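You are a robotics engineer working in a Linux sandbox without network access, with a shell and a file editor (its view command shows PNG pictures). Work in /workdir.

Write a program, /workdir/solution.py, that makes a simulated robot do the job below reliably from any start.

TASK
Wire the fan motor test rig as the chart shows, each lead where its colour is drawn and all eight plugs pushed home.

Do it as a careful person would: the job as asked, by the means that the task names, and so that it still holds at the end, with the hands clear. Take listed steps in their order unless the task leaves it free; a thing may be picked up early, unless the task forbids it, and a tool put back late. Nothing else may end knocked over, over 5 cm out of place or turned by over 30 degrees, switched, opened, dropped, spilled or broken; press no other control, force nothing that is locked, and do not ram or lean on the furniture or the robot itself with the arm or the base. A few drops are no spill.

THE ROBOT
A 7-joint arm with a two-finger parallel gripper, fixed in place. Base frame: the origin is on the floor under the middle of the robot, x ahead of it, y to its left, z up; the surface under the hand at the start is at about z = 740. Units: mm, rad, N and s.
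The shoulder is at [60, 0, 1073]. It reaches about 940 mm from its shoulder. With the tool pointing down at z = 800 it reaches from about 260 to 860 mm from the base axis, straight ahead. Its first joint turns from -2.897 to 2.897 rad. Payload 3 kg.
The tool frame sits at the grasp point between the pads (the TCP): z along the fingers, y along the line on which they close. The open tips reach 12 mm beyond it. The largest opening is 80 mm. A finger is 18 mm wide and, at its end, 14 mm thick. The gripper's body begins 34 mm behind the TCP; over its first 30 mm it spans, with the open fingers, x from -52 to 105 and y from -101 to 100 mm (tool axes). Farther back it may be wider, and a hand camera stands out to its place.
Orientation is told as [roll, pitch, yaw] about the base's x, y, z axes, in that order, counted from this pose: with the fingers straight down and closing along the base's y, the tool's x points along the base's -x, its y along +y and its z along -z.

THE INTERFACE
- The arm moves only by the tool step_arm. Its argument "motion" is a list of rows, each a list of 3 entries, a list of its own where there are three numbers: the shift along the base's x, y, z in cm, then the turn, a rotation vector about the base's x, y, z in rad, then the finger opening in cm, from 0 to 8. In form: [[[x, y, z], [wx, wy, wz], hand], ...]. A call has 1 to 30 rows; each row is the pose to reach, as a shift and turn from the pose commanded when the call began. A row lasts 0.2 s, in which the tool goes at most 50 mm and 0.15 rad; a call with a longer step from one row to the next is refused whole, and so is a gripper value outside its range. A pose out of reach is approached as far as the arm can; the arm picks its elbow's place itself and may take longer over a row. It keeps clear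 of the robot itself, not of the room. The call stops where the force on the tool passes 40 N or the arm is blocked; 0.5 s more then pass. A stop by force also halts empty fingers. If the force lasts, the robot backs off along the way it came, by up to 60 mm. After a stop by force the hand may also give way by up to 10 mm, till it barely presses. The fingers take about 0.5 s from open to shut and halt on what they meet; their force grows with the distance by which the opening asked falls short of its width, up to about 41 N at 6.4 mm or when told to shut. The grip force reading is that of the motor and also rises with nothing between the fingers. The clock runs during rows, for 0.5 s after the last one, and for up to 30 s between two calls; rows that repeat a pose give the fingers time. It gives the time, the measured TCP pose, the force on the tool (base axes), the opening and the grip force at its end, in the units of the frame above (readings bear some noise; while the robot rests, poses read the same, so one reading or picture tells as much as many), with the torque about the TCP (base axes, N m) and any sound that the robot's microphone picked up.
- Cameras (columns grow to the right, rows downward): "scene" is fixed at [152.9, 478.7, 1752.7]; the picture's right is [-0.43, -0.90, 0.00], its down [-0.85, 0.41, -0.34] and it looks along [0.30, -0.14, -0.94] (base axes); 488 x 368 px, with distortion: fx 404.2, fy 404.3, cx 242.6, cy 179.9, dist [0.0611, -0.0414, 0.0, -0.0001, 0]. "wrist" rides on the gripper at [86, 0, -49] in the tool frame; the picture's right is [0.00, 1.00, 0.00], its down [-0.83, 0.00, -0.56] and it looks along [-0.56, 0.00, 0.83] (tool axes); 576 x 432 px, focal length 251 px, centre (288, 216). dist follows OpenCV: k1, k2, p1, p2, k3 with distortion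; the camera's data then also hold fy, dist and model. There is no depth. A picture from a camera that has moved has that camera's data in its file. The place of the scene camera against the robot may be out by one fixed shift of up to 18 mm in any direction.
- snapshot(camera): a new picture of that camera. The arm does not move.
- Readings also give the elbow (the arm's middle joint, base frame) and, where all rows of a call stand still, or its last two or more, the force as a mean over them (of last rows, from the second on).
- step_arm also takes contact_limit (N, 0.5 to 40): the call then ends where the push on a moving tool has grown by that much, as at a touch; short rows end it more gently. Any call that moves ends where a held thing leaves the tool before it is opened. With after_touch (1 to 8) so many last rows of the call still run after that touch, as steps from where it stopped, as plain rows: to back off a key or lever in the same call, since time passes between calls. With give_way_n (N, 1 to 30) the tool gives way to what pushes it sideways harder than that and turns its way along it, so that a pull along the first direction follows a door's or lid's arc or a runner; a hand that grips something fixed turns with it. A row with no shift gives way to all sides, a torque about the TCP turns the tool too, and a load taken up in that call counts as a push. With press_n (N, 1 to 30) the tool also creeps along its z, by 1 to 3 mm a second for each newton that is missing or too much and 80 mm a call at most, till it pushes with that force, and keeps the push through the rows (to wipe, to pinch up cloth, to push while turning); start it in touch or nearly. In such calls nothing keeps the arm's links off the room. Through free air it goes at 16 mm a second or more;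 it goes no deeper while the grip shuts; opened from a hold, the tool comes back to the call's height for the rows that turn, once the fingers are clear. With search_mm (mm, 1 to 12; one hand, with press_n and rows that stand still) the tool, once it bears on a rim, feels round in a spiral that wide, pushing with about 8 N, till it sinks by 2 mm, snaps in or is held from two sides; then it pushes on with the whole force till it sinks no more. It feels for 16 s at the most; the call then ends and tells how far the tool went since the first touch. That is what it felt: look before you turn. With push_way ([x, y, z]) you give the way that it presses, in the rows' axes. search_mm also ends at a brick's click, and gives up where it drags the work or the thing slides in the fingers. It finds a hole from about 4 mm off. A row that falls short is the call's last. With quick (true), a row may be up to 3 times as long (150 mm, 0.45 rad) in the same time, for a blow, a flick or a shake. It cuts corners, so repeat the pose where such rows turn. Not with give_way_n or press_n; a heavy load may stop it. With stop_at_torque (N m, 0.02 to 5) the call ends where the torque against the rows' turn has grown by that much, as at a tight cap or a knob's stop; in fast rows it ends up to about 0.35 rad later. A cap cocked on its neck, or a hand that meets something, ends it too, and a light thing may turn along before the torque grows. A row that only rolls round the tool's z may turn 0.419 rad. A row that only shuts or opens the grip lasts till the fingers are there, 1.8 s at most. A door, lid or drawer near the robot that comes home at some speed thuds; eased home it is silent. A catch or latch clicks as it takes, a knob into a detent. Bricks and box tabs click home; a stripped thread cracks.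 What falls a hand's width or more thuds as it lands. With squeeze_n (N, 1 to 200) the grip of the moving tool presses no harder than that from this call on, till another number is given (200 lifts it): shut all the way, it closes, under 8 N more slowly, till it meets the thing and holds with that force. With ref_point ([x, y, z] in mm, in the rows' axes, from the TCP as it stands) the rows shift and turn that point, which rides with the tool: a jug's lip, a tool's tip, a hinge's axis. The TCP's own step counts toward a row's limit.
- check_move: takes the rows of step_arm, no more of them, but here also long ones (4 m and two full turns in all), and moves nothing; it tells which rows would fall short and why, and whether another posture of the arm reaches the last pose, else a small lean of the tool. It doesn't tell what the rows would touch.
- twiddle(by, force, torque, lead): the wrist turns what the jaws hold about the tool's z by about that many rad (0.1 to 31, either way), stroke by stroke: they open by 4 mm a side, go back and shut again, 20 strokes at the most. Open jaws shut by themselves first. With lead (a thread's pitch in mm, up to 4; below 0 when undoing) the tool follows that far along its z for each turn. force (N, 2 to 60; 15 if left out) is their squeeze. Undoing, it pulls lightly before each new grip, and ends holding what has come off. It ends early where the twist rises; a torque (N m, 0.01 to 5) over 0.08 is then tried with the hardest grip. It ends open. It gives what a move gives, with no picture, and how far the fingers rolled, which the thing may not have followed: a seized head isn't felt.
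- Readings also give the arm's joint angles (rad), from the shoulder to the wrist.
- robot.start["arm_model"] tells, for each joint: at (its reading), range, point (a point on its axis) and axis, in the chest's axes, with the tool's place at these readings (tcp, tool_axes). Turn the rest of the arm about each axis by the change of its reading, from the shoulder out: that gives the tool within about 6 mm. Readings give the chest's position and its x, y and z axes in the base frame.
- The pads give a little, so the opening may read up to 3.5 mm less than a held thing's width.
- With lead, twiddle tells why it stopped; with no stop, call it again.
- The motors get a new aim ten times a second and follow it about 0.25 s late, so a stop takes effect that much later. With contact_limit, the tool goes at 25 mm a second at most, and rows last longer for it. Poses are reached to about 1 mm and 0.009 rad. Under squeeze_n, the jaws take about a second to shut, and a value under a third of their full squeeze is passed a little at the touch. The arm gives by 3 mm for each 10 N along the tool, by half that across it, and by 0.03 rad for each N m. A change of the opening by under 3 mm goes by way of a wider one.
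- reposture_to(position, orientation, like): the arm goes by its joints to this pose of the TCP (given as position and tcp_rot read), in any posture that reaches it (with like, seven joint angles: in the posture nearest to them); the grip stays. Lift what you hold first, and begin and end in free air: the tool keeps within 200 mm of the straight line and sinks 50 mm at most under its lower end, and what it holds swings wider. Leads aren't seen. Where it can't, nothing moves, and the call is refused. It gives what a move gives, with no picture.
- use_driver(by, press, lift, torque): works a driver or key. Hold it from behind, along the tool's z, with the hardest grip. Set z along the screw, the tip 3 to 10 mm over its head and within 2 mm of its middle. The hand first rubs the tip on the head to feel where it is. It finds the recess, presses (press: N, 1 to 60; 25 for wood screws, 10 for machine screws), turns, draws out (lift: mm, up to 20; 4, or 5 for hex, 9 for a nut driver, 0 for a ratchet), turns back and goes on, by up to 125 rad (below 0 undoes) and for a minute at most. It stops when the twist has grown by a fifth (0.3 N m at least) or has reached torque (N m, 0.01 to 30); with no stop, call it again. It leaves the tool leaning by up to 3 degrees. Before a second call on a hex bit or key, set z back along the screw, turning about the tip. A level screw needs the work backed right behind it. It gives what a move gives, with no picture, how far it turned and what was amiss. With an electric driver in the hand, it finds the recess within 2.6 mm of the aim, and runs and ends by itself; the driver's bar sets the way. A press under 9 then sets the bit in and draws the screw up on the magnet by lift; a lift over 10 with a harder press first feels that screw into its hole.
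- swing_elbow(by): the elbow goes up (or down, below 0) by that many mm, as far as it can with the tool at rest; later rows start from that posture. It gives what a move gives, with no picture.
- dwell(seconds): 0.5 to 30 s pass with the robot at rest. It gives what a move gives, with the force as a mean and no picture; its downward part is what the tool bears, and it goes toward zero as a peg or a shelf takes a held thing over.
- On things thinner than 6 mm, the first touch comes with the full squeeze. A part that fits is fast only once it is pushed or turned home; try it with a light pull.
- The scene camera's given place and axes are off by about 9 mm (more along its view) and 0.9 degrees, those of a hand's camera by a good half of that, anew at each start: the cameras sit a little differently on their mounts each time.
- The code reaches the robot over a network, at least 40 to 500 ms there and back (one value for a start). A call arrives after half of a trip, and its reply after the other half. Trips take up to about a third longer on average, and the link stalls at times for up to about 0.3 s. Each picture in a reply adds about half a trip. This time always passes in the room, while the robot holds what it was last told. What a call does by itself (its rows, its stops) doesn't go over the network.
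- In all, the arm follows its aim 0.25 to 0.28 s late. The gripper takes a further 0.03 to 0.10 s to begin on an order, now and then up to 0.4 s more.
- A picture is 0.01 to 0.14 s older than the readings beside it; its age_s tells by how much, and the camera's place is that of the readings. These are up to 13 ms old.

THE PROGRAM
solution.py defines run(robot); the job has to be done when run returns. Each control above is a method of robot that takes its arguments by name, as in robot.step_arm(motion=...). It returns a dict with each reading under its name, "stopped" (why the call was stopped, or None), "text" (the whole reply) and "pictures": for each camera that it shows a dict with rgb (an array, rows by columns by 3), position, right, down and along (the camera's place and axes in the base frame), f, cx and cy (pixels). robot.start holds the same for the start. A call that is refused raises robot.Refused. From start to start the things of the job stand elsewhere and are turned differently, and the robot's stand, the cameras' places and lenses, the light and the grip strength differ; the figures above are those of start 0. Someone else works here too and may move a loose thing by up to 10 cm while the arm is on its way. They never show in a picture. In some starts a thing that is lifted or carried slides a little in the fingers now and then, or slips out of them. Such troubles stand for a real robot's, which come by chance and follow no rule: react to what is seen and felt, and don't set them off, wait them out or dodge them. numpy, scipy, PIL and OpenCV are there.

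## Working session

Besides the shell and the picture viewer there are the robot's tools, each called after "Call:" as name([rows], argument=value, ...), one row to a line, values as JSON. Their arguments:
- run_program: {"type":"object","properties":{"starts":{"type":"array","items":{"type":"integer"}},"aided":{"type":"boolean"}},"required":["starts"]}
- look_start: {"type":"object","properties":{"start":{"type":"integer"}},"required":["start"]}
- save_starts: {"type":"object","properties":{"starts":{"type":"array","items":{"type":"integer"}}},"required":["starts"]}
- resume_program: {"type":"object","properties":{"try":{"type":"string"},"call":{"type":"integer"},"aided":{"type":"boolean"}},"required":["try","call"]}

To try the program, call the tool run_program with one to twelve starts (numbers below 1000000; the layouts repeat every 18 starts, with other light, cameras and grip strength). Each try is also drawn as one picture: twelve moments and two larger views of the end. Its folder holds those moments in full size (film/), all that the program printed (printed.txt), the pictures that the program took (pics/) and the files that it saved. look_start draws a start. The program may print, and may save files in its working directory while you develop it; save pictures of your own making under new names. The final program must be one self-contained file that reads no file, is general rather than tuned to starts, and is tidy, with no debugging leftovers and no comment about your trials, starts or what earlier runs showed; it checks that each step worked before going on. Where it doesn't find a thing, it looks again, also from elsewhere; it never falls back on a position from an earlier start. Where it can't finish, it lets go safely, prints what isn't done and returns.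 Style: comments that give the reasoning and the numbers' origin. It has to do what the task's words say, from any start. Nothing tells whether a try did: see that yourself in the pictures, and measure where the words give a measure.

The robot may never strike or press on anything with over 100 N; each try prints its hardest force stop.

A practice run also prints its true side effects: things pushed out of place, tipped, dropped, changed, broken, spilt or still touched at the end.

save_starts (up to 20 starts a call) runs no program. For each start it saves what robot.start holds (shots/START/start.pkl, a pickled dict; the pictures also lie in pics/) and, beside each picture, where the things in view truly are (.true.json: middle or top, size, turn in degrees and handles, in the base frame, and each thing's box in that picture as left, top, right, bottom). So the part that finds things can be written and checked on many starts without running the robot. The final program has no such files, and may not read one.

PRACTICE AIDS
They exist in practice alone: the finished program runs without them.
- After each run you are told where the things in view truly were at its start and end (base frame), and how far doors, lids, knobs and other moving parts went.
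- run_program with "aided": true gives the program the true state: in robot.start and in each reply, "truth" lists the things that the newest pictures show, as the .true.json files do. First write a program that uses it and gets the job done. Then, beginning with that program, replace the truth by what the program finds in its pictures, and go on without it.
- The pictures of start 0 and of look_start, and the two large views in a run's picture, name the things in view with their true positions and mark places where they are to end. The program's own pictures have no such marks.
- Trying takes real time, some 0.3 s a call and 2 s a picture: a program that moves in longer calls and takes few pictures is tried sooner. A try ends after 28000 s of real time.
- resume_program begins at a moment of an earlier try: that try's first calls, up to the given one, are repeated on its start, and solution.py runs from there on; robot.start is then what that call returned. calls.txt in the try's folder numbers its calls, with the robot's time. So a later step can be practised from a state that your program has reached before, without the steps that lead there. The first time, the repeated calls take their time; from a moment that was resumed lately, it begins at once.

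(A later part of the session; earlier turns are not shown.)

```bash
cd /workdir && cat src/a_base.py src/b_rig.py src/c_sight.py src/c_wiring.py
```

```text
from collections import Counter
from functools import cache
from itertools import product, takewhile
from types import SimpleNamespace

import cv2
import numpy as np
from scipy import ndimage
from scipy.optimize import least_squares
from scipy.sparse import csgraph
from scipy.spatial import cKDTree
from scipy.spatial.transform import Rotation

UP = np.array([0.0, 0.0, 1.0])
TOOL_DOWN = np.diag([-1.0, 1.0, -1.0])     # the tool's axes at tcp_rot = 0
TABLE_Z = 740.0                            # from the task; refined with the rig


def unit(v):
    v = np.asarray(v, float)
    return v / (np.linalg.norm(v, axis=-1, keepdims=True) + 1e-12)


# The hand camera in the tool's frame, as the task gives it.
CAMERA_AT = np.array([86.0, 0.0, -49.0])
CAMERA_AXES = unit([[0, 1, 0], [-0.827, 0, -0.562], [-0.562, 0, 0.827]]).T


def turn(vector):
    return Rotation.from_rotvec(vector).as_matrix()


def turn_of(matrix):
    return Rotation.from_matrix(matrix).as_rotvec()


def yawed(angle):
    return turn(np.multiply.outer(angle, UP))


def tool_axes(heading, pitch=0.0):
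    """Tool axes; at heading 0 the camera is on the robot's side, and pitch > 0 lifts it."""
    return yawed(heading) @ turn(np.multiply.outer(pitch, [0, 1, 0])) @ TOOL_DOWN


class View:
    """A picture with its camera's pose (columns of R: right, down, along)."""

    def __init__(self, picture):
        self.rgb = np.ascontiguousarray(picture["rgb"][..., :3], np.uint8)
        axes = np.array([picture[k] for k in ("right", "down", "along")], float).T
        u, _, vt = np.linalg.svd(axes)
        self.told = (u @ vt, np.array(picture["position"], float))
        self.R, self.t = self.told
        # Pixel centres lie at half numbers in the given cx and cy.
        self.K = np.array([[picture["f"], 0, picture["cx"] - 0.5],
                           [0, picture.get("fy", picture["f"]), picture["cy"] - 0.5], [0, 0, 1]])
        if picture.get("dist") is not None:
            self.rgb = cv2.undistort(self.rgb, self.K, np.array(picture["dist"], float))
        self.size = self.rgb.shape[1::-1]

    def place(self, mount, rig):
        """Apply the mount's error (turn, shift) and go into the rig's frame."""
        R, t = rig.R.T @ self.told[0], rig.R.T @ (self.told[1] - rig.t)
        self.R, self.t = R @ turn(mount[:3]), t + R @ mount[3:]
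        # The told pose is steadier than the TCP's reading, so the tool is taken from it.
        self.tool_R = R @ CAMERA_AXES.T
        self.tool_p = t - self.tool_R @ CAMERA_AT
        return self

    def project(self, points):
        c = (np.asarray(points, float) - self.t) @ self.R @ self.K.T
        return c[..., :2] / np.maximum(c[..., 2:], 1e-3)

    def depth(self, points):
        return (np.asarray(points, float) - self.t) @ self.R[:, 2]

    def rays(self, pixels):
        pixels = np.asarray(pixels, float)
        xy = (pixels - self.K[:2, 2]) / self.K[[0, 1], [0, 1]]
        return np.concatenate([xy, np.ones_like(xy[..., :1])], -1) @ self.R.T

    def flatten(self, image, origin, col_step, row_step, size, border=0):
        """Resample an image of this view on a plane's grid (size: columns, rows)."""
        H = self.K @ self.R.T @ np.column_stack([col_step, row_step, origin - self.t])
        out = cv2.warpPerspective(image, H, size, flags=cv2.INTER_LINEAR | cv2.WARP_INVERSE_MAP,
                                  borderValue=(border,) * 4)
        if min(H[2] @ [c, r, 1] for c in (0, size[0]) for r in (0, size[1])) < 1:
            behind = H[2, 0] * np.arange(size[0]) + H[2, 1] * np.arange(size[1])[:, None] + H[2, 2] < 1
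            out[behind] = border
        return out


def ramp(value, low, high):
    """0 at low, 1 at high, straight between."""
    return np.clip((value - low) / (high - low), 0, 1)
# The rig in its own frame: origin on the table below the middle of the row of
# sockets, x towards the chart, y to the left. All sizes were triangulated from
# hand camera pictures of the rig.
BOX_TOP, RAIL_TOP = 52.0, 22.0
BOX_X = (-32.0, 107.0)
BOX_Y = {"switch": (181.0, 283.0), "supply": (5.0, 155.0), "motor": (-131.0, -21.0),
         "meter": (-283.0, -169.0)}
RAIL_X, RAIL_Y = (-103.0, -67.0), (-310.0, 310.0)
SOCKET_Y = (255.0, 209.0, 103.0, 57.0, -53.0, -99.0, -203.0, -249.0)
SOCKET_NAMES = ("switch OUT", "switch IN", "supply +", "supply -", "motor +", "motor -", "ammeter +", "ammeter -")
HOLE_X, HOLE_Y = -85.0, (276.0, 204.0, 116.0, 44.0, -44.0, -116.0, -204.0, -276.0)


class Rig:
    def __init__(self, x, y, z, heading):
        self.pose = np.array([x, y, z, heading], float)
        self.R, self.t = yawed(heading), self.pose[:3]

    def to_base(self, points):
        return np.asarray(points, float) @ self.R.T + self.t


def rig_colours(rgb):
    """How much each pixel looks like the blue box, the green box and the rail."""
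    r, g, b = np.log(cv2.GaussianBlur(rgb.astype("f4"), (0, 0), 0.7) + 8).transpose(2, 0, 1)
    blue = np.clip((np.minimum(b - r, 2 * (b - g)) - 0.35) / 0.2, 0, 1)
    green = np.clip((np.minimum(g - r, 2 * (g - b)) - 0.15) / 0.15, 0, 1)
    wood = np.clip((np.minimum(2 * (r - g), r - b) - 0.25) / 0.2, 0, 1) * (g - b > 0.12)
    return [c.astype("f4") for c in (blue, green, wood)]


def match_rig(view, centre, reach, headings, cell):
    """Best (score 0..1, Rig) for the two coloured boxes and the rail in a view."""
    colours = rig_colours(view.rgb)
    parts = [(BOX_TOP, BOX_X, BOX_Y["supply"], 30), (BOX_TOP, BOX_X, BOX_Y["motor"], 30),
             (RAIL_TOP, RAIL_X, RAIL_Y, 30)]
    half = int((reach + 360) / cell)
    inner = int(reach / cell)
    best = (-1.0, None)
    for heading in headings:
        R = yawed(heading)
        score = 0
        for colour, (z, xs, ys, rim) in zip(colours, parts):
            middle = R @ [np.mean(xs), np.mean(ys), z] + [centre[0], centre[1], TABLE_Z]
            flat = view.flatten(colour, middle - half * cell * (R[:, 0] + R[:, 1]),
                                cell * R[:, 0], cell * R[:, 1], (2 * half + 1,) * 2)
            small = [int(np.ptp(s) / cell / 2) * 2 + 1 for s in (xs, ys)]
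            large = [s + 2 * int(rim / cell) for s in small]
            inside = cv2.boxFilter(flat, -1, tuple(small), normalize=False)
            around = cv2.boxFilter(flat, -1, tuple(large), normalize=False) - inside
            fit = inside / np.prod(small) - around / (np.prod(large) - np.prod(small))
            score = score + fit[half - inner:half + inner + 1, half - inner:half + inner + 1] / 3
        row, col = np.unravel_index(np.argmax(score), score.shape)
        if score[row, col] > best[0]:
            x, y, _ = R @ [(col - inner) * cell, (row - inner) * cell, 0]
            best = (float(score[row, col]), Rig(centre[0] + x, centre[1] + y, TABLE_Z, heading))
    return best


def spot_rig(view):
    """Search the arm's whole reach coarsely, then finely round the best fit."""
    _, rig = match_rig(view, (0, 0), 900, np.radians(np.arange(0, 360, 3)), 10.0)
    return match_rig(view, rig.t, 40, rig.pose[3] + np.radians(np.arange(-4, 4.1, 0.5)), 2.0)


MARKS = np.array([(0, y, BOX_TOP) for y in SOCKET_Y] + [(HOLE_X, y, RAIL_TOP) for y in HOLE_Y])
RING_RADIUS, HOLE_RADIUS = 8.7, 2.5        # a socket's printed ring; a hole in the rail


def find_mark(view, index, point, reach):
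    """Pixel of the round mark near a point (rig frame), or None if it isn't plain."""
    socket = index < len(SOCKET_Y)
    radius, cell = (RING_RADIUS, 0.5) if socket else (HOLE_RADIUS, 0.35)
    pixel = view.project(point)
    if not ((pixel > 15) & (pixel < np.array(view.size) - 15)).all() or unit(view.t - point)[2] < 0.45:
        return None
    rim, free = int(radius / cell) + 6, int(reach / cell)
    corner = point - [(rim + free) * cell, (rim + free) * cell, 0]
    flat = view.flatten(view.rgb, corner, [cell, 0, 0], [0, cell, 0], (2 * (rim + free) + 1,) * 2)
    flat = np.log(cv2.GaussianBlur(flat.astype("f4"), (0, 0), 1.0) + 15)
    gx, gy = (cv2.Sobel(flat, -1, *d) / 8 / cell for d in ((1, 0), (0, 1)))
    dy, dx = np.mgrid[-rim:rim + 1, -rim:rim + 1] * cell
    r = np.hypot(dx, dy) + 1e-6
    ring = np.exp(-0.5 * ((r - radius) / 0.5) ** 2)
    # The colour step across the circle, in four quarters: a true mark has the
    # same step in all of them, a cable or a letter only in some.
    steps = []
    for quarter in ((dx >= 0) & (dy > 0), (dx > 0) & (dy <= 0), (dx <= 0) & (dy < 0), (dx < 0) & (dy >= 0)):
        k = ring * quarter / (ring * quarter).sum() / r
        step = cv2.filter2D(gx, -1, (k * dx).astype("f4")) + cv2.filter2D(gy, -1, (k * dy).astype("f4"))
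        steps.append(step[rim:-rim, rim:-rim])
    mean = np.mean(steps, 0)
    strength = np.linalg.norm(mean, axis=-1) if socket else mean.sum(-1) / np.sqrt(3)
    weakest = np.min([(s * unit(mean)).sum(-1) for s in steps], 0)
    even = np.where(weakest > 0.5 * np.abs(strength), strength, 0)
    row, col = np.unravel_index(np.argmax(even), even.shape)
    if even[row, col] < 0.1 or min(row, col) < 1 or max(row, col) >= 2 * free:
        return None
    peak = []
    for a, b, c in (strength[row, col - 1:col + 2], strength[row - 1:row + 2, col]):
        if b < max(a, c):
            return None
        peak.append(0.5 * (a - c) / (a - 2 * b + c))
    return view.project(point + cell * np.array([col + peak[0] - free, row + peak[1] - free, 0]))


def calibrate(views, rig, mount):
    """Fit the rig's pose and the hand camera's mount to the marks in the views.

    Returns (rig, mount, number of marks that agree within half a pixel)."""
    agree = 0
    for reach in (21.0, 12.0, 3.0):
        seen = [(k, i, find_mark(view.place(mount, rig), i, mark, reach))
                for k, view in enumerate(views) for i, mark in enumerate(MARKS)]
        seen = [(k, i, *pixel) for k, i, pixel in seen if pixel is not None]
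        if len(seen) < 8:
            return rig, mount, 0
        seen = np.array(seen)
        which, index = seen[:, 0].astype(int), seen[:, 1].astype(int)

        def misses(x):
            out, trial = np.zeros((len(seen), 2)), Rig(*x[6:])
            for k in np.unique(which):
                pick = which == k
                out[pick] = views[k].place(x[:6], trial).project(MARKS[index[pick]]) - seen[pick, 2:]
            # The task gives the mount's error as some 5 mm and 0.01 rad.
            return np.r_[out.ravel(), 0.3 * x[:6] / [0.01, 0.01, 0.01, 5, 5, 5]]

        x = np.r_[mount, rig.pose]
        for loss, scale in (("soft_l1", 0.5), ("cauchy", 0.3)):
            x = least_squares(misses, x, loss=loss, f_scale=scale, x_scale="jac").x
        mount, rig = x[:6], Rig(*x[6:])
        agree = int((np.abs(misses(x)[:-6]).reshape(-1, 2).max(1) < 0.5).sum())
    for view in views:
        view.place(mount, rig)
    return rig, mount, agree
# What stands fixed on the table, as boxes (x, y and z ranges) in the rig's frame.
TABLE_X, TABLE_Y = (-290.0, 330.0), (-468.0, 468.0)
SOLIDS = {"table": (TABLE_X, TABLE_Y, (-30.0, 0.0)),
          "rail": (RAIL_X, RAIL_Y, (0.0, RAIL_TOP)),
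          **{name: (BOX_X, ys, (0.0, BOX_TOP)) for name, ys in BOX_Y.items()},
          "rotor": ((39.0, 99.0), (-106.0, -46.0), (BOX_TOP, 95.0))}
SURFACE = {name: i for i, name in enumerate(SOLIDS)}
COLOURS = ("red", "yellow", "blue", "black")
CELL = 2.0                                 # the grid for carving: half a cable's thickness


def ground(points):
    """The height of the fixed things under each point."""
    x, y = points[..., 0], points[..., 1]
    return np.max([top * ((x > x0) & (x < x1) & (y > y0) & (y < y1))
                   for (x0, x1), (y0, y1), (_, top) in SOLIDS.values()], 0)


def cast(view):
    """For each pixel, the fixed surface that it shows (-1: none) and the point on it."""
    cols, rows = np.meshgrid(np.arange(view.size[0]), np.arange(view.size[1]))
    rays = view.rays(np.dstack([cols, rows])).astype("f4").transpose(2, 0, 1).copy()
    step = 1 / np.where(np.abs(rays) < 1e-6, np.float32(1e-6), rays)
    nearest, surface = np.full(cols.shape, 1e4, "f4"), np.full(cols.shape, -1, "i1")
    for index, box in enumerate(SOLIDS.values()):
        a, b = ((np.array(box)[:, k] - view.t).astype("f4")[:, None, None] * step for k in (0, 1))
        enter, leave = np.minimum(a, b).max(0), np.maximum(a, b).min(0)
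        hit = (enter < leave) & (enter > 0) & (enter < nearest)
        nearest[hit], surface[hit] = enter[hit], index
    return surface, view.t.astype("f4")[:, None, None] + nearest * rays


def hand_mask(view, opening, rim=2.0):
    """Pixels that the fingers and the gripper's body cover, with a rim in mm."""
    # Sections through a finger (z, inner y, outer y), from its outline in pictures.
    sections = ((12 + rim, 0, 14), (-9, 0, 14), (-28, 10, 25), (-45, 10, 27))
    blocks = [[(x, side * (opening / 2 + y), z) for z, inner, outer in pair
               for y in (inner - rim, outer + rim) for x in (-9 - rim, 9 + rim)]
              for pair in zip(sections, sections[1:]) for side in (-1, 1)]
    blocks.append([(x, y, z) for x in (-35, 25) for y in (-101, 101) for z in (-34, -44)])
    mask = np.zeros(view.size[::-1], np.uint8)
    for block in blocks:
        pixels = view.project(np.array(block) @ view.tool_R.T + view.tool_p)
        cv2.fillConvexPoly(mask, cv2.convexHull(np.round(pixels).astype(np.int32)), 1)
    return mask > 0


def edge_strength(view):
    light = np.log(cv2.GaussianBlur(view.rgb.astype("f4"), (0, 0), 1.3) + 15)
    return np.hypot(cv2.Sobel(light, -1, 1, 0), cv2.Sobel(light, -1, 0, 1)).max(-1) / 8


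def plain_faces(views):
    """The pixels of the wide open fingertips that show no edge in these views, one view aside."""
    view = views[0]
    tips = np.zeros(view.size[::-1], "u1")
    for side in (-1, 1):
        corners = np.array(list(product((-8, 8), (40 * side, 54 * side), (-12, 11)))) @ view.tool_R.T + view.tool_p
        cv2.fillConvexPoly(tips, cv2.convexHull(view.project(corners).astype("i4")), 1)
    return (tips > 0) & ~grown(np.sort([edge_strength(view) for view in views], 0)[-2] > 0.02, 3)


def caught_side(view, plain):
    """The side (along the tool's y) of the finger that a cable hangs on, or 0.

    Its outline crosses the plain faces with hundreds of pixels; shadows make a few dozen."""
    columns = np.nonzero(plain & (edge_strength(view) > 0.04))[1]
    return np.sign(np.median(columns) - view.K[0, 2]) if len(columns) > 60 else 0


def shade(x, y):
    """How much darker (in log units) the table is near the rail, the boxes and the wall."""
    total = 0.3 * np.exp(-np.abs(y - TABLE_Y[0]) / 15)
    for name in ("rail", *BOX_Y):
        (x0, x1), (y0, y1), _ = SOLIDS[name]
        away = np.hypot(x - np.clip(x, x0, x1), y - np.clip(y, y0, y1))
        total = total + (0.6 * np.exp(-away / 13) if name == "rail" else 0.85 * np.exp(-away / 28))
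    return total


def balanced(view, grey):
    """Log colours against the grey pixels: (redness, yellowness, brightness)."""
    light = np.log(cv2.GaussianBlur(view.rgb.astype("f4"), (0, 0), 0.6) + 4)
    r, g, b = (light - np.median(light[grey], 0)).transpose(2, 0, 1)
    return r - g, g - b, (r + g + b) / 3


def grown(pixels, size=5):
    return cv2.dilate(pixels.astype("u1"), np.ones((size, size), "u1")) > 0


def dark_lines(view):
    """How much darker (in log units) each pixel is than both sides of a cable-wide line through it."""
    light = np.log(view.rgb.astype("f4").mean(-1) + 6)
    best = np.zeros_like(light)
    # A cable is 3 to 8 pixels wide, from the heights at which pictures are taken.
    for side, angle in product((3.5, 5.8), np.arange(8) * np.pi / 8):
        y, x = np.mgrid[-12:13, -12:13]
        cos, sin = np.cos(angle), np.sin(angle)
        line = np.exp(-0.5 * (((x * cos + y * sin) / 0.8) ** 2 + ((y * cos - x * sin) / 0.22) ** 2) / side ** 2)
        middle = cv2.filter2D(light, -1, (line / line.sum()).astype("f4"))
        beside = [cv2.warpAffine(middle, np.array([[1, 0, -k * sin], [0, 1, k * cos]]), view.size,
                                 borderMode=cv2.BORDER_REPLICATE) for k in (side, -side)]
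        # The camera's sharpening draws a dark rim round whatever is bright.
        best = np.maximum(best, np.minimum(*beside) - middle - 0.12 * np.abs(beside[0] - beside[1]))
    return best


def black_votes(view, surface, x, y, bright, chroma):
    """Votes for the black lead: on bright faces it is what is darker, elsewhere a thin dark line."""
    # The table is lit unevenly, so its own brightness is taken from a window wider than a plug.
    window = np.ones((int(45 * view.K[0, 0] / view.t[2]) // 2 * 2 + 1,) * 2, "u1")
    inner, shaded = ~grown((surface != SURFACE["table"]) | view.hand), shade(x, y)
    behind = cv2.dilate(np.where(inner, cv2.blur(bright, (3, 3)) + shaded, -3).astype("f4"), window)
    behind = cv2.erode(np.where(inner, behind, 3).astype("f4"), window)
    behind = np.minimum(behind, 0.5) - shaded
    faces = 2 * surface.astype("f4")
    for name, box in list(SOLIDS.items())[1:]:
        top = (view.floor > box[2][1] - 0.01) & (surface == SURFACE[name])
        faces += top
        for face in (top, ~top & (surface == SURFACE[name])):
            if (face & ~view.hand).any():
                behind[face] = np.median(bright[face & ~view.hand])
    behind[surface < 0] = 0
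    plain = 1 - ramp(chroma, 0.25, 0.4)
    # Over the rail, a pixel that lacks the wood's colour is black too, however glossy.
    darker = behind - bright + 1.2 * np.maximum(0.33 - chroma, 0) * ~grown(surface != SURFACE["rail"], 7)
    darker = darker * ramp(-bright, 0.2, 0.5) * plain
    # Closing fills the streaks of gloss and the bright ring on a plug's tail.
    darker = cv2.morphologyEx(darker.astype("f4"), cv2.MORPH_CLOSE, np.ones((window.shape[0] // 12 + 1,) * 2))
    votes = 2 * ramp(darker, 0.15, 0.8) - 1
    could_be = plain * ramp(-bright, 0.6, 1.0)
    dim = (grown(np.isin(surface, [SURFACE["meter"], SURFACE["rotor"]])) | (behind < -1.1)
           | (surface == SURFACE["table"]) & (shaded > 0.45))
    votes[dim] = -1
    # The rig's edges, the boxes' feet and lettering, the rotor and the dial's rim look like dark lines too.
    meter = surface == SURFACE["meter"]
    lined = ((cv2.morphologyEx(faces, cv2.MORPH_GRADIENT, np.ones((5, 5), "u1")) > 0) | (surface == SURFACE["rotor"])
             | (x > BOX_X[0] + 1) & (np.abs(y) < 300) & (view.floor < BOX_TOP - 1)
             | meter & ((view.floor < BOX_TOP - 1) | (x > 92) | (x > 15) & (np.abs(y - np.mean(BOX_Y["meter"])) > 42)))
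    lines = np.where(lined, 0, 1.1 * ramp(dark_lines(view), 0.08, 0.22) - 0.1)
    return np.maximum(votes, could_be * (1 + lines) - 1)


def packed(image):
    """An image in thousandths, which takes half the memory."""
    return np.round(1000 * image).astype("i2")


def unpacked(image):
    return image * np.float32(0.001) if image.dtype == "i2" else image


def read_colours(view, opening):
    """Give the view, per pixel and lead colour, .tint (0 to about 1) and .votes (-1 to 1).

    Against the grey table, (redness, yellowness) is about (1.25, 0.1) for the red
    lead, (0.2, 1.6) for the yellow, (-0.55, -0.75) for the blue, (0.25, 0.35) for
    the rail and (-0.2, -0.35) for the supply; the limits lie between these. The
    black lead is darker than the table by about 1.6."""
    surface, (x, y, z) = cast(view)
    view.floor, view.hand = z.astype("f4"), hand_mask(view, opening)
    table = (surface == SURFACE["table"]) & ~view.hand
    red, yellow, bright = balanced(view, table if table.sum() > 2000 else ~view.hand)
    blue, chroma = -red - yellow, np.hypot(red, yellow)
    yellow = yellow * ramp(red, -0.1, 0) * ramp(yellow - red, -0.1, 0.2)
    view.tint = packed(np.dstack([*np.clip([red, yellow, blue / 1.1], 0, 1), (-bright - chroma) / 1.3]))

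    wood, supply = grown(surface == SURFACE["rail"], 7), grown(surface == SURFACE["supply"])
    votes = np.dstack([2 * ramp(red, 0.35, 0.75) - 1, 2 * ramp(yellow - 0.35 * wood, 0.15, 0.55) - 1,
                       np.where(supply, ramp(blue, 0.75, 1.0) - ramp(blue, 0.4, 0.2), 2 * ramp(blue, 0.3, 0.8) - 1),
                       black_votes(view, surface, x, y, bright, chroma)])
    # One lead may hide another; the floor and the sockets' rings have colours of their own.
    votes = np.where((votes < 0) & (votes.max(-1, keepdims=True) > 0.3), 0.3 * votes, votes)
    rings = (np.abs(view.floor - BOX_TOP) < 0.1) & (np.abs(x) < RING_RADIUS + 2)
    rings[rings] = np.hypot(x[rings], np.abs(y[rings, None] - SOCKET_Y).min(1)) < RING_RADIUS + 2
    beyond = grown(surface < 0, 9)
    votes[beyond] = np.minimum(votes[beyond], 0)
    votes[rings] = np.minimum(votes[rings], [0, 1, 1, 0])
    votes[view.hand] = 0
    view.votes = packed(votes)
    return view


def carve(views, low, high):
    """Points (a CELL apart, between two corners) that the views agree are of each colour."""
    xs, ys, zs = (np.arange(a, b, CELL) for a, b in zip(low, high))
    found = [[] for _ in COLOURS]
    for z in zs:
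        yes = np.zeros((len(ys), len(xs), len(COLOURS)), "f4")
        net = yes.copy()
        for view in views:
            plane = (np.array([xs[0], ys[0], z]), [CELL, 0, 0], [0, CELL, 0], (len(xs), len(ys)))
            votes = unpacked(view.flatten(view.votes, *plane))
            votes[view.flatten(view.floor, *plane) > z] = 0
            yes += np.maximum(votes, 0)
            net += votes
        # Two views fix a point; a vote against counts thrice, but less for black,
        # whose gloss often looks grey.
        agreed = yes + (net - yes) * np.array([3, 3, 3, 1.7], "f4") > 1.6
        for k, points in enumerate(found):
            rows, cols = np.nonzero(agreed[..., k])
            points.append(np.column_stack([xs[cols], ys[rows], np.full(len(rows), z)]))
    clouds = {colour: np.concatenate(points) for colour, points in zip(COLOURS, found)}
    # Lettering, seams and the boxes' feet are dark too, but lie on the rig's faces.
    points = clouds["black"]
    flat = np.any([(np.linalg.norm(points - np.clip(points, *np.array(SOLIDS[name]).T), axis=1) < 2.5)
                   for name in (*BOX_Y, "rotor")], 0)
    x, y, z = points.T
    clouds["black"] = points[~flat & ((x < BOX_X[0]) | (z > 10) & (x < 80) | (np.abs(y) > RAIL_Y[1]))]
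    return clouds
def drawn_box(pixels):
    """The middle of the lower edge of the largest patch, as (column, row); None if there is none."""
    patches = cv2.morphologyEx(pixels.astype("u1"), cv2.MORPH_CLOSE, np.ones((9, 9), "u1"))
    count, labels, stats, _ = cv2.connectedComponentsWithStats(patches)
    if count < 2:
        return None
    patch = labels == 1 + np.argmax(stats[1:, cv2.CC_STAT_AREA])
    # A line of the box's own colour may hang from it, but is far narrower.
    bottom = np.flatnonzero(patch.sum(1) > 0.5 * patch.sum(1).max())[-1]
    cols = np.flatnonzero(patch[max(bottom - 25, 0):bottom + 1].any(0))
    return np.array([(cols[0] + cols[-1]) / 2, bottom])


def read_chart(view):
    """The two sockets of each colour, or None if this view doesn't show them all plainly.

    The chart draws the boxes to scale and in their order on the table, and a line leaves
    each socket straight downwards. The blue and the green box give the place and the scale."""
    hand = hand_mask(view, 80.0)
    colours = np.dstack([*balanced(view, (cast(view)[0] == SURFACE["table"]) & ~hand), hand]).astype("f4")
    # A plane with 1 mm cells about where the chart leans, from its top to above the real boxes.
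    flat = view.flatten(colours, np.array([280.0, 400.0, 330.0]), [0, -1, 0], [-0.4, 0, -0.92], (800, 260))
    red, yellow, _, hidden = flat.transpose(2, 0, 1)
    supply = drawn_box((red + yellow < -0.38) & (yellow < -0.2) & (hidden == 0))
    motor = drawn_box((red < -0.25) & (yellow > 0.1) & (hidden == 0))
    if supply is None or motor is None:
        return None
    right = unit(motor - supply)
    window = (np.arange(8, 24)[:, None, None] * np.array([-right[1], right[0]])
              + np.arange(-14, 15)[:, None] * right)
    wiring = {colour: [] for colour in COLOURS}
    for socket, y in enumerate(SOCKET_Y):
        share = (y - np.mean(BOX_Y["supply"])) / (np.mean(BOX_Y["motor"]) - np.mean(BOX_Y["supply"]))
        strip = sample(flat, supply + share * (motor - supply) + window, border=1).mean(0)
        ink = strip - np.median(strip, 0)
        red, yellow, bright, _ = ink[np.argmax(np.linalg.norm(ink, axis=1))]
        scores = [red, yellow, (-red - yellow) / 1.1, -bright - np.hypot(red, yellow)]
        if strip[:, 3].any() or max(scores) < 0.18:
            return None
        wiring[COLOURS[np.argmax(scores)]].append(socket)
    return wiring if all(len(sockets) == 2 for sockets in wiring.values()) else None
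```

```bash
cd /workdir && cat src/d_plug.py src/e_cable.py src/f_arm.py
```

```text
# A plug, measured in close pictures: a square body with the pin at one end. Its frame
# has the origin in the body's middle, x towards the pin and y towards the side
# where the cable leaves.
HALF = np.array([17.0, 7.0, 7.0])
EDGE_RADIUS = 1.5
PIN_LENGTH, PIN_RADIUS = 18.0, 2.0
SLEEVE_X, SLEEVE_LENGTH = 6.0, 9.0         # the cable's stiff sleeve


class Plug:
    def __init__(self, colour, centre, R, quality=1.0):
        self.colour, self.centre, self.R = colour, np.asarray(centre, float), R
        self.quality = quality             # the share of its outline that the pictures bear out
        self.sure = 0.0                    # how clearly they tell the pin's end from the tail
        self.proud = False                 # whether a finger found it in a socket, but not home

    def at(self, *local):
        return self.centre + np.stack(np.broadcast_arrays(*local), -1) @ self.R.T

    @property
    def known(self):
        return self.quality > 0.45

    @property
    def axis(self):
        return self.R[:, 0]

    @property
    def stands(self):
        """Whether it stands on its pin."""
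        return self.axis[2] < -0.9

    @property
    def tip(self):
        return self.at(HALF[0] + PIN_LENGTH, 0, 0)

    @property
    def outlet(self):
        """Where the cable leaves, and which way."""
        return self.at(SLEEVE_X, HALF[1], 0), self.R[:, 1]

    def in_hole(self):
        """Whether the pin is in a socket or in a hole of the rail."""
        off = MARKS - self.tip
        return self.stands and ((np.hypot(off[:, 0], off[:, 1]) < 5) & (off[:, 2] > 5)).any()

    def sunk(self):
        """How deep the body or the pin would be in a fixed thing, were this pose right."""
        spine = self.at(np.linspace(-12, 12, 4), 0, 0)
        body = (ground(spine) - spine[:, 2]).max() + 5
        pin = self.at(HALF[0] + 0.7 * PIN_LENGTH, 0, 0)
        return max(body, 0 if self.in_hole() else ground(pin) - pin[2])

    def holds(self, points, rim):
        return (np.abs((points - self.centre) @ self.R) < HALF + rim).all(-1)


def sample(image, pixels, border=0):
    """Values of an image at pixels (any shape, then column and row)."""
    flat = pixels.reshape(-1, pixels.shape[-2], 2).astype("f4")
    out = cv2.remap(image, flat, None, cv2.INTER_LINEAR, borderValue=(border,) * 4)
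    return unpacked(out).reshape(pixels.shape[:-1] + image.shape[2:])


def body_edges():
    """Points on the twelve edges of the body, with the normals of the two faces at each."""
    rows, eye, core = [], np.eye(3), HALF - EDGE_RADIUS
    for along, count in enumerate((8, 3, 3)):
        i, j = (along + 1) % 3, (along + 2) % 3
        for a, b in ((1, 1), (1, -1), (-1, 1), (-1, -1)):
            rows += [(core * (a * eye[i] + b * eye[j] + s * eye[along]), a * eye[i], b * eye[j])
                     for s in (np.arange(count) + 0.5) / count * 2 - 1]
    return np.array(rows).transpose(1, 0, 2)


EDGES = body_edges()
CORNERS = np.array(list(product((-1, 1), repeat=3))) * (HALF - EDGE_RADIUS)


def outline(plug, eye):
    """Points on the body's outline as seen from the eye, and their outward directions."""
    points, one, two = plug.at(*EDGES[0].T), EDGES[1] @ plug.R.T, EDGES[2] @ plug.R.T
    rays = points - eye
    rim = (rays * one).sum(1) * (rays * two).sum(1) < 0
    out = unit(np.cross(np.cross(one, two), rays))
    out *= np.sign((out * (one + two)).sum(1))[:, None]
    return (points + EDGE_RADIUS * out)[rim], out[rim]


def in_sight(view, points):
    pixels = view.project(points)
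    inside = ((pixels > 4) & (pixels < np.array(view.size) - 5)).all(-1) & (view.depth(points) > 20)
    cols, rows = np.where(inside[..., None], pixels, 0).astype(int).T
    return inside & ~view.hand[rows, cols].T & (view.floor[rows, cols].T < points[..., 2] + 1)


def find_steps(view, tint, points, out, reach):
    """Along each outward line, where the tint falls off (mm), and how plainly (0..1)."""
    along = np.arange(-reach - 1.5, reach + 1.6, 0.25)
    line = sample(tint, view.project(points[:, None] + along[:, None] * out[:, None]))
    fall = -ndimage.gaussian_filter1d(line, 2.0, axis=1, order=1)
    drop = line[:, :-12] - line[:, 12:]
    best = np.argmax(fall[:, 6:-6] * np.maximum(drop, 0) * np.exp(-0.5 * (along[6:-6] / reach) ** 2), 1) + 6
    k = np.arange(len(points))
    a, b, c = fall[k, best - 1], fall[k, best], fall[k, best + 1]
    shift = np.clip(0.5 * (a - c) / np.minimum(a - 2 * b + c, -1e-6), -1, 1)
    return along[best] + 0.25 * shift, ramp(drop[k, best - 6], 0.1, 0.4)


def fit_plug(plug, views, belief=np.zeros((6, 6))):
    """Move the plug until its outline lies on the colour's edges in all views.

    belief is the inverse covariance of the first pose (shift, then 10 times the turn)."""
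    tints = [np.ascontiguousarray(view.tint[..., COLOURS.index(plug.colour)]) for view in views]
    first = plug
    for reach in (5.0, 4.0, 4.0, 3.0, 3.0, 2.0, 2.0, 2.0):
        rows = []
        for view, tint in zip(views, tints):
            points, out = outline(plug, view.t)
            seen = in_sight(view, points)
            if seen.sum() > 3:
                points, out = points[seen], out[seen]
                miss, plain = find_steps(view, tint, points, out, reach)
                # Blur makes the tint spread by about a third of a pixel.
                pixel = view.depth(plug.centre) / view.K[0, 0]
                rows.append(np.column_stack([out, np.cross(points - plug.centre, out) / 10, miss - 0.3 * pixel,
                                             plain, np.full(len(out), 1 / (0.5 + pixel))]))
        if len(rows) < (1 if belief.any() else 2):
            return Plug(plug.colour, plug.centre, plug.R, 0.0)
        rows = np.concatenate(rows)
        J, (miss, plain, sharp) = rows[:, :6], rows[:, 6:].T
        back, step = np.r_[first.centre - plug.centre, 10 * turn_of(first.R @ plug.R.T)], np.zeros(6)
        # No corner can be below the table.
        corners = plug.at(*CORNERS.T)
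        lift, depth = np.c_[np.tile(UP, (8, 1)), np.cross(corners - plug.centre, UP) / 10], EDGE_RADIUS - corners[:, 2]
        for _ in range(3):
            weight = 4 * plain * sharp ** 2 / (1 + ((miss - J @ step) / (0.3 * reach)) ** 2)
            push = 15.0 * (depth > lift @ step)
            step = np.linalg.solve(J.T * weight @ J + lift.T * push @ lift + belief + 0.3 * np.eye(6),
                                   J.T @ (weight * miss) + lift.T @ (push * depth) + belief @ back)
        plug = Plug(plug.colour, plug.centre + step[:3], turn(step[3:] / 10) @ plug.R)
    plug.quality = np.average(plain * np.exp(-0.5 * ((miss - J @ step) * sharp / 0.6) ** 2), weights=sharp)
    return plug


def votes_for(views, colour, points):
    """The mean vote at each point, over the views that see it."""
    seen = np.array([in_sight(view, points) for view in views])
    votes = np.array([sample(view.votes, view.project(points))[..., COLOURS.index(colour)] for view in views])
    return (votes * seen).sum(0) / np.maximum(seen.sum(0), 1)


def pin_shows(plug, views):
    """How much brighter or darker than the ground beside it the pin's place looks."""
    contrast = []
    spine = plug.at(HALF[0] + np.arange(5.0, PIN_LENGTH - 1), 0, 0)
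    for view in views:
        across = np.cross(plug.axis, unit(plug.centre - view.t))
        if in_sight(view, spine).all() and np.linalg.norm(across) > 0.6:
            grid = spine[:, None] + np.array([-4.5, -1.2, 0, 1.2, 4.5])[:, None] * unit(across)
            light = np.log(sample(view.rgb, view.project(grid)).mean(-1) + 8.0)
            beyond = light[:, 1:4] - np.clip(light[:, 1:4], *np.sort(light[:, [0, 4]], 1).T[..., None])
            tinted = sample(view.tint, view.project(spine))[:, :3].max(1) > 0.3
            contrast.append(np.median(np.abs(beyond).max(1) * ~tinted))
    return np.mean(contrast) if contrast else 0.0


def orient(plug, views):
    """Tell the pin's end and the cable's side, which the bare body doesn't show."""
    scores = []
    for flip in (0, np.pi):
        R = plug.R @ turn([0, flip, 0])
        trial = Plug(plug.colour, plug.centre, R)
        # A pin that is seen speaks for this end; one in the air or in the table, against.
        pin = 3 * min(pin_shows(trial, views), 0.3) - 1.5 * ramp(R[2, 0], 0.4, 0.8) - 2 * (trial.sunk() > 2)
        for quarter in range(4):
            trial = Plug(plug.colour, plug.centre, R @ turn([quarter * np.pi / 2, 0, 0]), plug.quality)
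            # The sleeve is there, and the same place nearer the tail is bare.
            sleeve, bare = votes_for(views, plug.colour, trial.at(
                np.array([[SLEEVE_X], [-SLEEVE_X]]), HALF[1] + np.arange(4.0, SLEEVE_LENGTH + 4), 0)).mean(1)
            scores.append((sleeve - 0.5 * bare + pin, flip, trial))
    score, flip, best = max(scores, key=lambda s: s[0])
    best.sure = score - max(s[0] for s in scores if s[1] != flip)
    return best


def settled(plug):
    """A plug that is within the fit's error of resting on the ground lies flat on it."""
    floor = ground(plug.centre)
    if plug.centre[2] - floor < HALF[2] + 1.3 and abs(plug.axis[2]) < 0.25:
        side = plug.R[:, 1 + np.argmax(np.abs(plug.R[2, 1:]))]
        side = side * np.sign(side[2])
        plug.R = turn(unit(np.cross(side, UP)) * np.arccos(min(side[2], 1))) @ plug.R
        plug.centre[2] = floor + HALF[2]
    return plug


def spread_directions(count):
    """Directions spread evenly over the upper half of a sphere."""
    z, angle = (np.arange(count) + 0.5) / count, np.arange(count) * np.pi * (3 - np.sqrt(5))
    return np.column_stack([np.sqrt(1 - z * z) * np.cos(angle), np.sqrt(1 - z * z) * np.sin(angle), z])


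def frame_along(axis):
    side = unit(np.cross(UP if abs(axis[2]) < 0.9 else [1, 0, 0], axis))
    return np.column_stack([axis, side, np.cross(axis, side)])


def find_plugs(colour, points, views):
    """Plugs among the carved points of one colour, the best first."""
    if len(points) < 100:
        return []
    low = points.min(0) - 16 * CELL
    cells = np.round((points - low) / CELL).astype(int)
    grid = np.zeros(cells.max(0) + 17, "f4")
    grid[tuple(cells.T)] = 1
    grid = ndimage.uniform_filter(grid, 5)          # about the cube that fits into a body
    thick = grid[tuple(cells.T)]
    frames = [frame_along(axis) for axis in spread_directions(120)]
    spines = np.array([R[:, 0] for R in frames])[:, None] * np.linspace(-13, 13, 7)[:, None]
    seeds = points[(thick > 0.5) & (cells % 2 == 0).all(1)]
    if not len(seeds):
        return []
    filled = grid[tuple(np.round((seeds[:, None, None] + spines - low) / CELL).astype(int).T)].mean(0).T
    # The carved hull is too full above a plug, so of two equal places the lower wins.
    filled -= 0.002 * seeds[:, 2:]
    plugs = []
    for _ in range(10):
        seed, way = np.unravel_index(np.argmax(filled), filled.shape)
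        if filled[seed, way] < 0.4:
            break
        close = sorted(views, key=lambda view: np.linalg.norm(view.t - seeds[seed]))
        close = [view for view in close if in_sight(view, seeds[[seed]])[0]][:7]
        starts = [Plug(colour, seeds[seed], frames[way] @ turn([roll, 0, 0])) for roll in (0, np.pi / 4)]
        if seeds[seed, 2] < 2 * HALF[2] + 2 and frames[way][2, 0] < 0.7:
            starts.append(Plug(colour, [*seeds[seed, :2], HALF[2]], frame_along(unit(frames[way][:, 0] * [1, 1, 0]))))
        plug = max((fit_plug(start, close) for start in starts), key=lambda p: p.quality)
        plugs.append((plug, close))
        alike = np.abs(spines[:, -1] @ frames[way][:, 0]) > 13 * np.cos(0.6)
        filled[np.ix_(np.linalg.norm(seeds - seeds[seed], axis=1) < 9, alike)] = 0
        if plug.quality > 0.5:
            filled[plug.holds(seeds, 4.0)] = 0
    kept = []
    for plug, close in sorted(plugs, key=lambda p: -p[0].quality):
        spine = plug.at(np.linspace(-13, 13, 7), 0, 0)
        if plug.quality > 0.2 and not any(other.holds(spine, 2.0).any() for other in kept):
            plug = orient(plug, close)
            solid = votes_for(close, colour, plug.at(np.linspace(-13, 13, 7)[None], 0, 0)).mean()
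            if plug.sunk() < 2 and solid > 0.3:
                kept.append(settled(plug))
    return kept[:2]
LEAD_LENGTH = 430.0                        # between the sleeves, traced in pictures


def piece_worth(start, first, end, last):
    """How well a piece of cable fits that leaves along one direction and arrives along another.

    Up to 10 mm count as seen, the rest as a gap. A bend of 10 mm radius, the sharpest
    that the leads take, cancels the gain; heights are less sure, so they count half."""
    length = np.linalg.norm(end - start, axis=-1)
    a, b = ((x * [1, 1, 0.5]) for x in (unit(end - start) - first, last - unit(end - start)))
    bending = 250 * ((a + b) ** 2 + 2 * (a - b) ** 2).sum(-1) / (length + 10)
    return np.minimum(length, 10) - 0.35 * np.maximum(length - 10, 0) - bending


class Cable:
    """The middle line of one lead's carved points, as beads with their directions."""

    def __init__(self, points, plugs):
        for plug in plugs:
            points = points[~plug.holds(points, 3.0)]
        tree, rows = cKDTree(points), [np.zeros(7)]
        for seed in points[np.unique(np.floor(points / 4.0), axis=0, return_index=True)[1]]:
            for _ in range(2):
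                near = points[tree.query_ball_point(seed, 9.0)]
                spread, axes = np.linalg.eigh(np.cov(near.T, bias=True))
                way, offset = axes[:, 2], near.mean(0) - seed
                seed = seed + offset - way * (offset @ way)
            if len(near) >= 6 and spread[2] > 6:
                rows.append([*seed, *way, np.sqrt(max(spread[0] + spread[1], 0))])
        rows = np.array(rows)[1:]
        rows = rows[np.unique(np.floor(rows[:, :3] / 4.0), axis=0, return_index=True)[1]]
        self.apart = np.linalg.norm(rows[:, None, :3] - rows[:, :3], axis=-1)
        # Specks that are shorter than a finger is wide are noise.
        _, part = csgraph.connected_components(self.apart < 8)
        keep = np.isin(part, [k for k in np.unique(part) if self.apart[np.ix_(part == k, part == k)].max() > 18])
        rows, self.apart, self.part = rows[keep], self.apart[np.ix_(keep, keep)], part[keep]
        self.beads, self.ways, self.girth = rows[:, :3], rows[:, 3:6], rows[:, 6]

    def trace(self, start, goal=None):
        """Follow the cable from a (point, direction), straight on through its own crossings.

        A beam search for the smooth path that explains most beads. Gives the distance along
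        it for each bead (infinite off the path), its last (point, direction) and its length."""
        count = len(self.beads)
        at, way = np.vstack([self.beads] * 2), np.vstack([self.ways, -self.ways])
        apart = np.tile(self.apart, (2, 2))
        worth = np.where((apart > 6) & (apart < 100), piece_worth(at[:, None], way[:, None], at, way), -np.inf)
        # A cable may be kinked at a sleeve, so there a short gap is allowed in any direction.
        lengths, finish = np.linalg.norm(at - start[0], axis=1), np.zeros(2 * count)
        scores = np.maximum(piece_worth(*start, at, way), -10 - lengths)
        if goal is not None:
            finish = np.maximum(piece_worth(at, way, goal[0], -goal[1]), -10 - np.linalg.norm(at - goal[0], axis=1).clip(0, 50))
        paths, used, best = np.arange(2 * count)[:, None], apart < 6, (-np.inf, [])
        while True:
            beam = np.argsort(-scores)[:40]
            beam = beam[(scores[beam] > -60) & (lengths[beam] < LEAD_LENGTH + 30)]
            if not len(beam):
                break
            scores, lengths, paths, used = scores[beam], lengths[beam], paths[beam], used[beam]
            total = scores + finish[paths[:, -1]]
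            if total.max() > best[0]:
                best = (total.max(), paths[np.argmax(total)])
            onward = np.where(used, -np.inf, scores[:, None] + worth[paths[:, -1]])
            parent, node = onward.argmax(0), np.arange(2 * count)
            scores, lengths = onward[parent, node], lengths[parent] + apart[paths[parent, -1], node]
            paths, used = np.column_stack([paths[parent], node]), used[parent] | (apart < 6)
        path = best[1]
        if not len(path):
            return np.full(count, np.inf), start, 0.0
        along = np.cumsum(np.linalg.norm(np.diff(np.vstack([start[0], at[path]]), axis=0), axis=1))
        off = apart[path, :count]
        return np.where(off.min(0) < 6, along[off.argmin(0)], np.inf), (at[path[-1]], way[path[-1]]), along[-1]

    def one_end(self):
        """An end of what is seen, as (point, direction into the cable), traced from the longest piece."""
        core = np.flatnonzero(self.part == np.argmax(np.bincount(self.part)))
        k = core[np.argmin(self.girth[core])]
        _, (point, way), _ = self.trace((self.beads[k], self.ways[k]))
        return point, -way

    def crowded(self, along):
        """For each bead, whether another strand would come between the fingers with it."""
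        on = np.isfinite(along)
        off = self.beads[:, None] - self.beads[on]
        near = (np.hypot(off[..., 0], off[..., 1]) < 14) & (off[..., 2] < 12)
        return (near & (np.abs(along[:, None] - along[on]) > 50)).any(1)
# From the arm's model: the shoulder, the sixth joint's place behind the TCP and beside
# the tool's axis, the two long links, and the fifth axis' angle to the forearm.
SHOULDER = np.array([60.0, 0.0, 1073.0])
WRIST_BACK, WRIST_ASIDE = 207.0, 88.0
UPPER_ARM, FOREARM, FOREARM_KINK = 326.6, 392.8, 0.21
# The last joint's range is centred this far to the left of the way the arm points.
MID_HEADING, HEADING_RANGE = np.pi / 4, 2.86
BEND_BACK = 0.35                           # of the 0.58 rad that the sixth joint has


class Arm:
    """Moves the tool and takes pictures; all poses are in the rig's frame."""

    def __init__(self, robot):
        self.robot, self.reply = robot, robot.start
        self.opening, self.mount = 80.0, np.zeros(6)
        self.use(Rig(0, 0, 0, 0))

    def use(self, rig):
        self.rig, self.bias = rig, np.zeros(3)
        self.shoulder = (SHOULDER - rig.t) @ rig.R
        self.p, self.R = self.measured()

    def measured(self):
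        R = Rotation.from_euler("xyz", self.reply["tcp_rot"]).as_matrix() @ TOOL_DOWN
        return (np.array(self.reply["position"]) - self.rig.t) @ self.rig.R + self.bias, self.rig.R.T @ R

    def wrist(self, p, R):
        """With the elbow up: how far the hand is bent down from the forearm, how far to the
        left, and the distance from shoulder to wrist."""
        out = p - WRIST_BACK * R[..., 2] - self.shoulder
        ahead = unit(out * [1, 1, 0])
        forward, left = (ahead * R[..., 2]).sum(-1), np.cross(ahead, R[..., 2])[..., 2]
        lean = np.arctan2(forward, -R[..., 2, 2])
        joint = (ahead * out).sum(-1) + 1j * out[..., 2] - WRIST_ASIDE * np.exp(1j * lean) * np.sqrt(1 - left ** 2)
        span = np.abs(joint)
        fold = np.arccos(np.clip((FOREARM ** 2 + span ** 2 - UPPER_ARM ** 2) / (2 * FOREARM * span), -1, 1))
        return np.pi / 2 + np.angle(joint) - fold - FOREARM_KINK - lean, np.arcsin(left), span

    def forearm_roll(self, p, R):
        """How far the forearm has to turn over; the wrist itself bends back a little."""
        down, left, _ = self.wrist(p, R)
        return np.arctan2(left, down + BEND_BACK)

    def mid_heading(self, p, R):
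        out = p - self.shoulder
        return np.arctan2(out[..., 1], out[..., 0]) + MID_HEADING - self.forearm_roll(p, R)

    def angles(self, p, R):
        """Heading and tilt vector of poses, and the last joint's angle from mid range."""
        lean = np.cross(-UP, R[..., 2])
        tilt = unit(lean) * np.arctan2(np.linalg.norm(lean, axis=-1), -R[..., 2, 2])[..., None]
        side = Rotation.from_rotvec(-tilt).apply(np.array(R[..., 1]))
        middle = self.mid_heading(p, R)
        off = (np.arctan2(-side[..., 0], side[..., 1]) - middle + np.pi) % (2 * np.pi) - np.pi
        return middle + off, tilt, off

    def upright(self, p, R, at):
        """Axes that point straight down at another place, turned as little as the wrist allows."""
        middle = self.mid_heading(at, TOOL_DOWN)
        return tool_axes(np.clip(self.angles(p, R)[0], middle - HEADING_RANGE + 0.6, middle + HEADING_RANGE - 0.6))

    def half_rolled(self, p, R):
        """Axes on the way to these, with the hand leaning sideways. Straight forwards, it would
        run into the wrist's stop; by this way round the forearm turns over instead."""
        tilt = self.angles(p, R)[1]
        return yawed(np.copysign(0.9, self.forearm_roll(p, R))) @ turn(0.85 * unit(tilt) - tilt) @ R

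    def strain(self, p, R):
        """0 for poses that are well within reach, over 1 for those beyond it."""
        down, left, span = self.wrist(p, R)
        stretch = (span - UPPER_ARM - FOREARM + 45) / 40
        twist = (np.abs(self.angles(p, R)[2]) - HEADING_RANGE + 0.7) / 0.55
        # The forearm turns by 164 degrees at most, so the hand can't bend far straight back.
        back = np.minimum((-down - 0.15) / 0.35, (0.45 - np.abs(left)) / 0.36)
        return np.maximum(np.maximum(stretch, twist), np.maximum(back, 0))

    @property
    def wound(self):
        """Whether the elbow or the forearm has turned far aside, which brings joints near their ends."""
        joints = self.reply["joint angles"]
        return abs(joints[2]) > 0.8 or abs(joints[4]) > 1.3

    def steps(self, poses, length, angle, start=None):
        """Poses along straight lines through the given ones, at most so far apart."""
        out, (p0, R0) = [], start or (self.p, self.R)
        for p1, R1 in poses:
            (h0, t0, _), (h1, t1, _) = self.angles(p0, R0), self.angles(p1, R1)
            swing = np.hypot(h1 - h0, 1.1 * np.linalg.norm(t1 - t0)) * (1 + 0.15 * np.linalg.norm(t1 - t0))
            count = max(1, int(np.ceil(max(np.linalg.norm(p1 - p0) / length, swing / angle))))
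            out += [(p0 + s * (p1 - p0), turn(t0 + s * (t1 - t0)) @ tool_axes(h0 + s * (h1 - h0)))
                    for s in np.arange(1, count + 1) / count]
            p0, R0 = p1, R1
        return out

    def rows(self, poses):
        rows, last = [], np.array([0.0, 0.0, 0.0, 1.0])
        for p, R in poses:
            # The quaternion keeps its sign, so that the vectors go on smoothly past half a turn.
            quaternion = Rotation.from_matrix(R @ self.R.T).as_quat()
            last = quaternion * np.copysign(1, quaternion @ last)
            vector = unit(last[:3]) * 2 * np.arctan2(np.linalg.norm(last[:3]), last[3])
            rows.append([(self.rig.R @ (p - self.p) / 10).tolist(), (self.rig.R @ vector).tolist(), self.opening / 10])
        return rows

    def can(self, poses):
        """Whether the arm, from where it is, gets through all these poses."""
        return "would fall short" not in self.robot.check_move(motion=self.rows(self.steps(poses, 400, 0.9)[:30]))

    def go(self, *poses, step=45.0, rest=0, **options):
        """Move through the poses, by step mm a row at most. False if the move ended early."""
        todo = self.steps(poses or [(self.p, self.R)], step, 0.14)
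        todo += todo[-1:] * rest
        while todo:
            # 20 rows turn by less than half a turn, so that their vectors are unambiguous.
            count = 20 if np.linalg.norm(turn_of(todo[:20][-1][1] @ self.R.T)) > 1.0 else 30
            part, todo = todo[:count], todo[count:]
            self.reply = self.robot.step_arm(motion=self.rows(part), **options)
            p, R = self.measured()
            if (self.reply["stopped"] or np.linalg.norm(p - part[-1][0]) > 9
                    or np.linalg.norm(turn_of(R @ part[-1][1].T)) > 0.07):
                self.p, self.R = p, R
                return False
            self.p, self.R = part[-1]
        return True

    def shift(self, by, **options):
        return self.go((self.p + by, self.R), **options)

    def grip(self, opening):
        """Set the fingers' opening and give the width that they come to."""
        self.opening = opening
        # A stop by force halts the fingers too.
        if not self.go(rest=3):
            self.go(rest=3)
        return self.width

    @property
    def width(self):
        return self.reply["grip_width"]

    @property
    def force(self):
        return np.array(self.reply["force"]) @ self.rig.R

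    def press(self, force, search=None):
        """Push straight down with this force, feeling round for a hole if asked. True at a snap."""
        options = {"search_mm": search} if search else {}
        self.reply = self.robot.step_arm(motion=self.rows([(self.p, self.R)] * 10), press_n=force,
                                         push_way=[0, 0, -1], **options)
        self.p, self.R = self.measured()
        return "snap" in self.reply["text"]

    def picture(self):
        """A placed view from the hand; it also corrects where the tool is taken to be."""
        view = View(self.robot.snapshot(camera="wrist")["pictures"]["wrist"]).place(self.mount, self.rig)
        self.bias = self.bias + view.tool_p - self.measured()[0]
        self.p, self.R = view.tool_p, view.tool_R
        return view

    def unwind(self, p):
        """Come to p, pointing down, with the elbow up and the wrist in mid range."""
        target = self.rig.to_base(p)
        bearing = float(np.arctan2(target[1] - SHOULDER[1], target[0] - SHOULDER[0]))
        try:
            self.reply = self.robot.reposture_to(position=target.tolist(), orientation=[0.0, 0.0, bearing],
                                                 like=[bearing, 0.2, 0.0, 2.2, 0.0, 0.75, 0.8])
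        except self.robot.Refused:
            return False
        self.p, self.R = self.measured()
        return True
```

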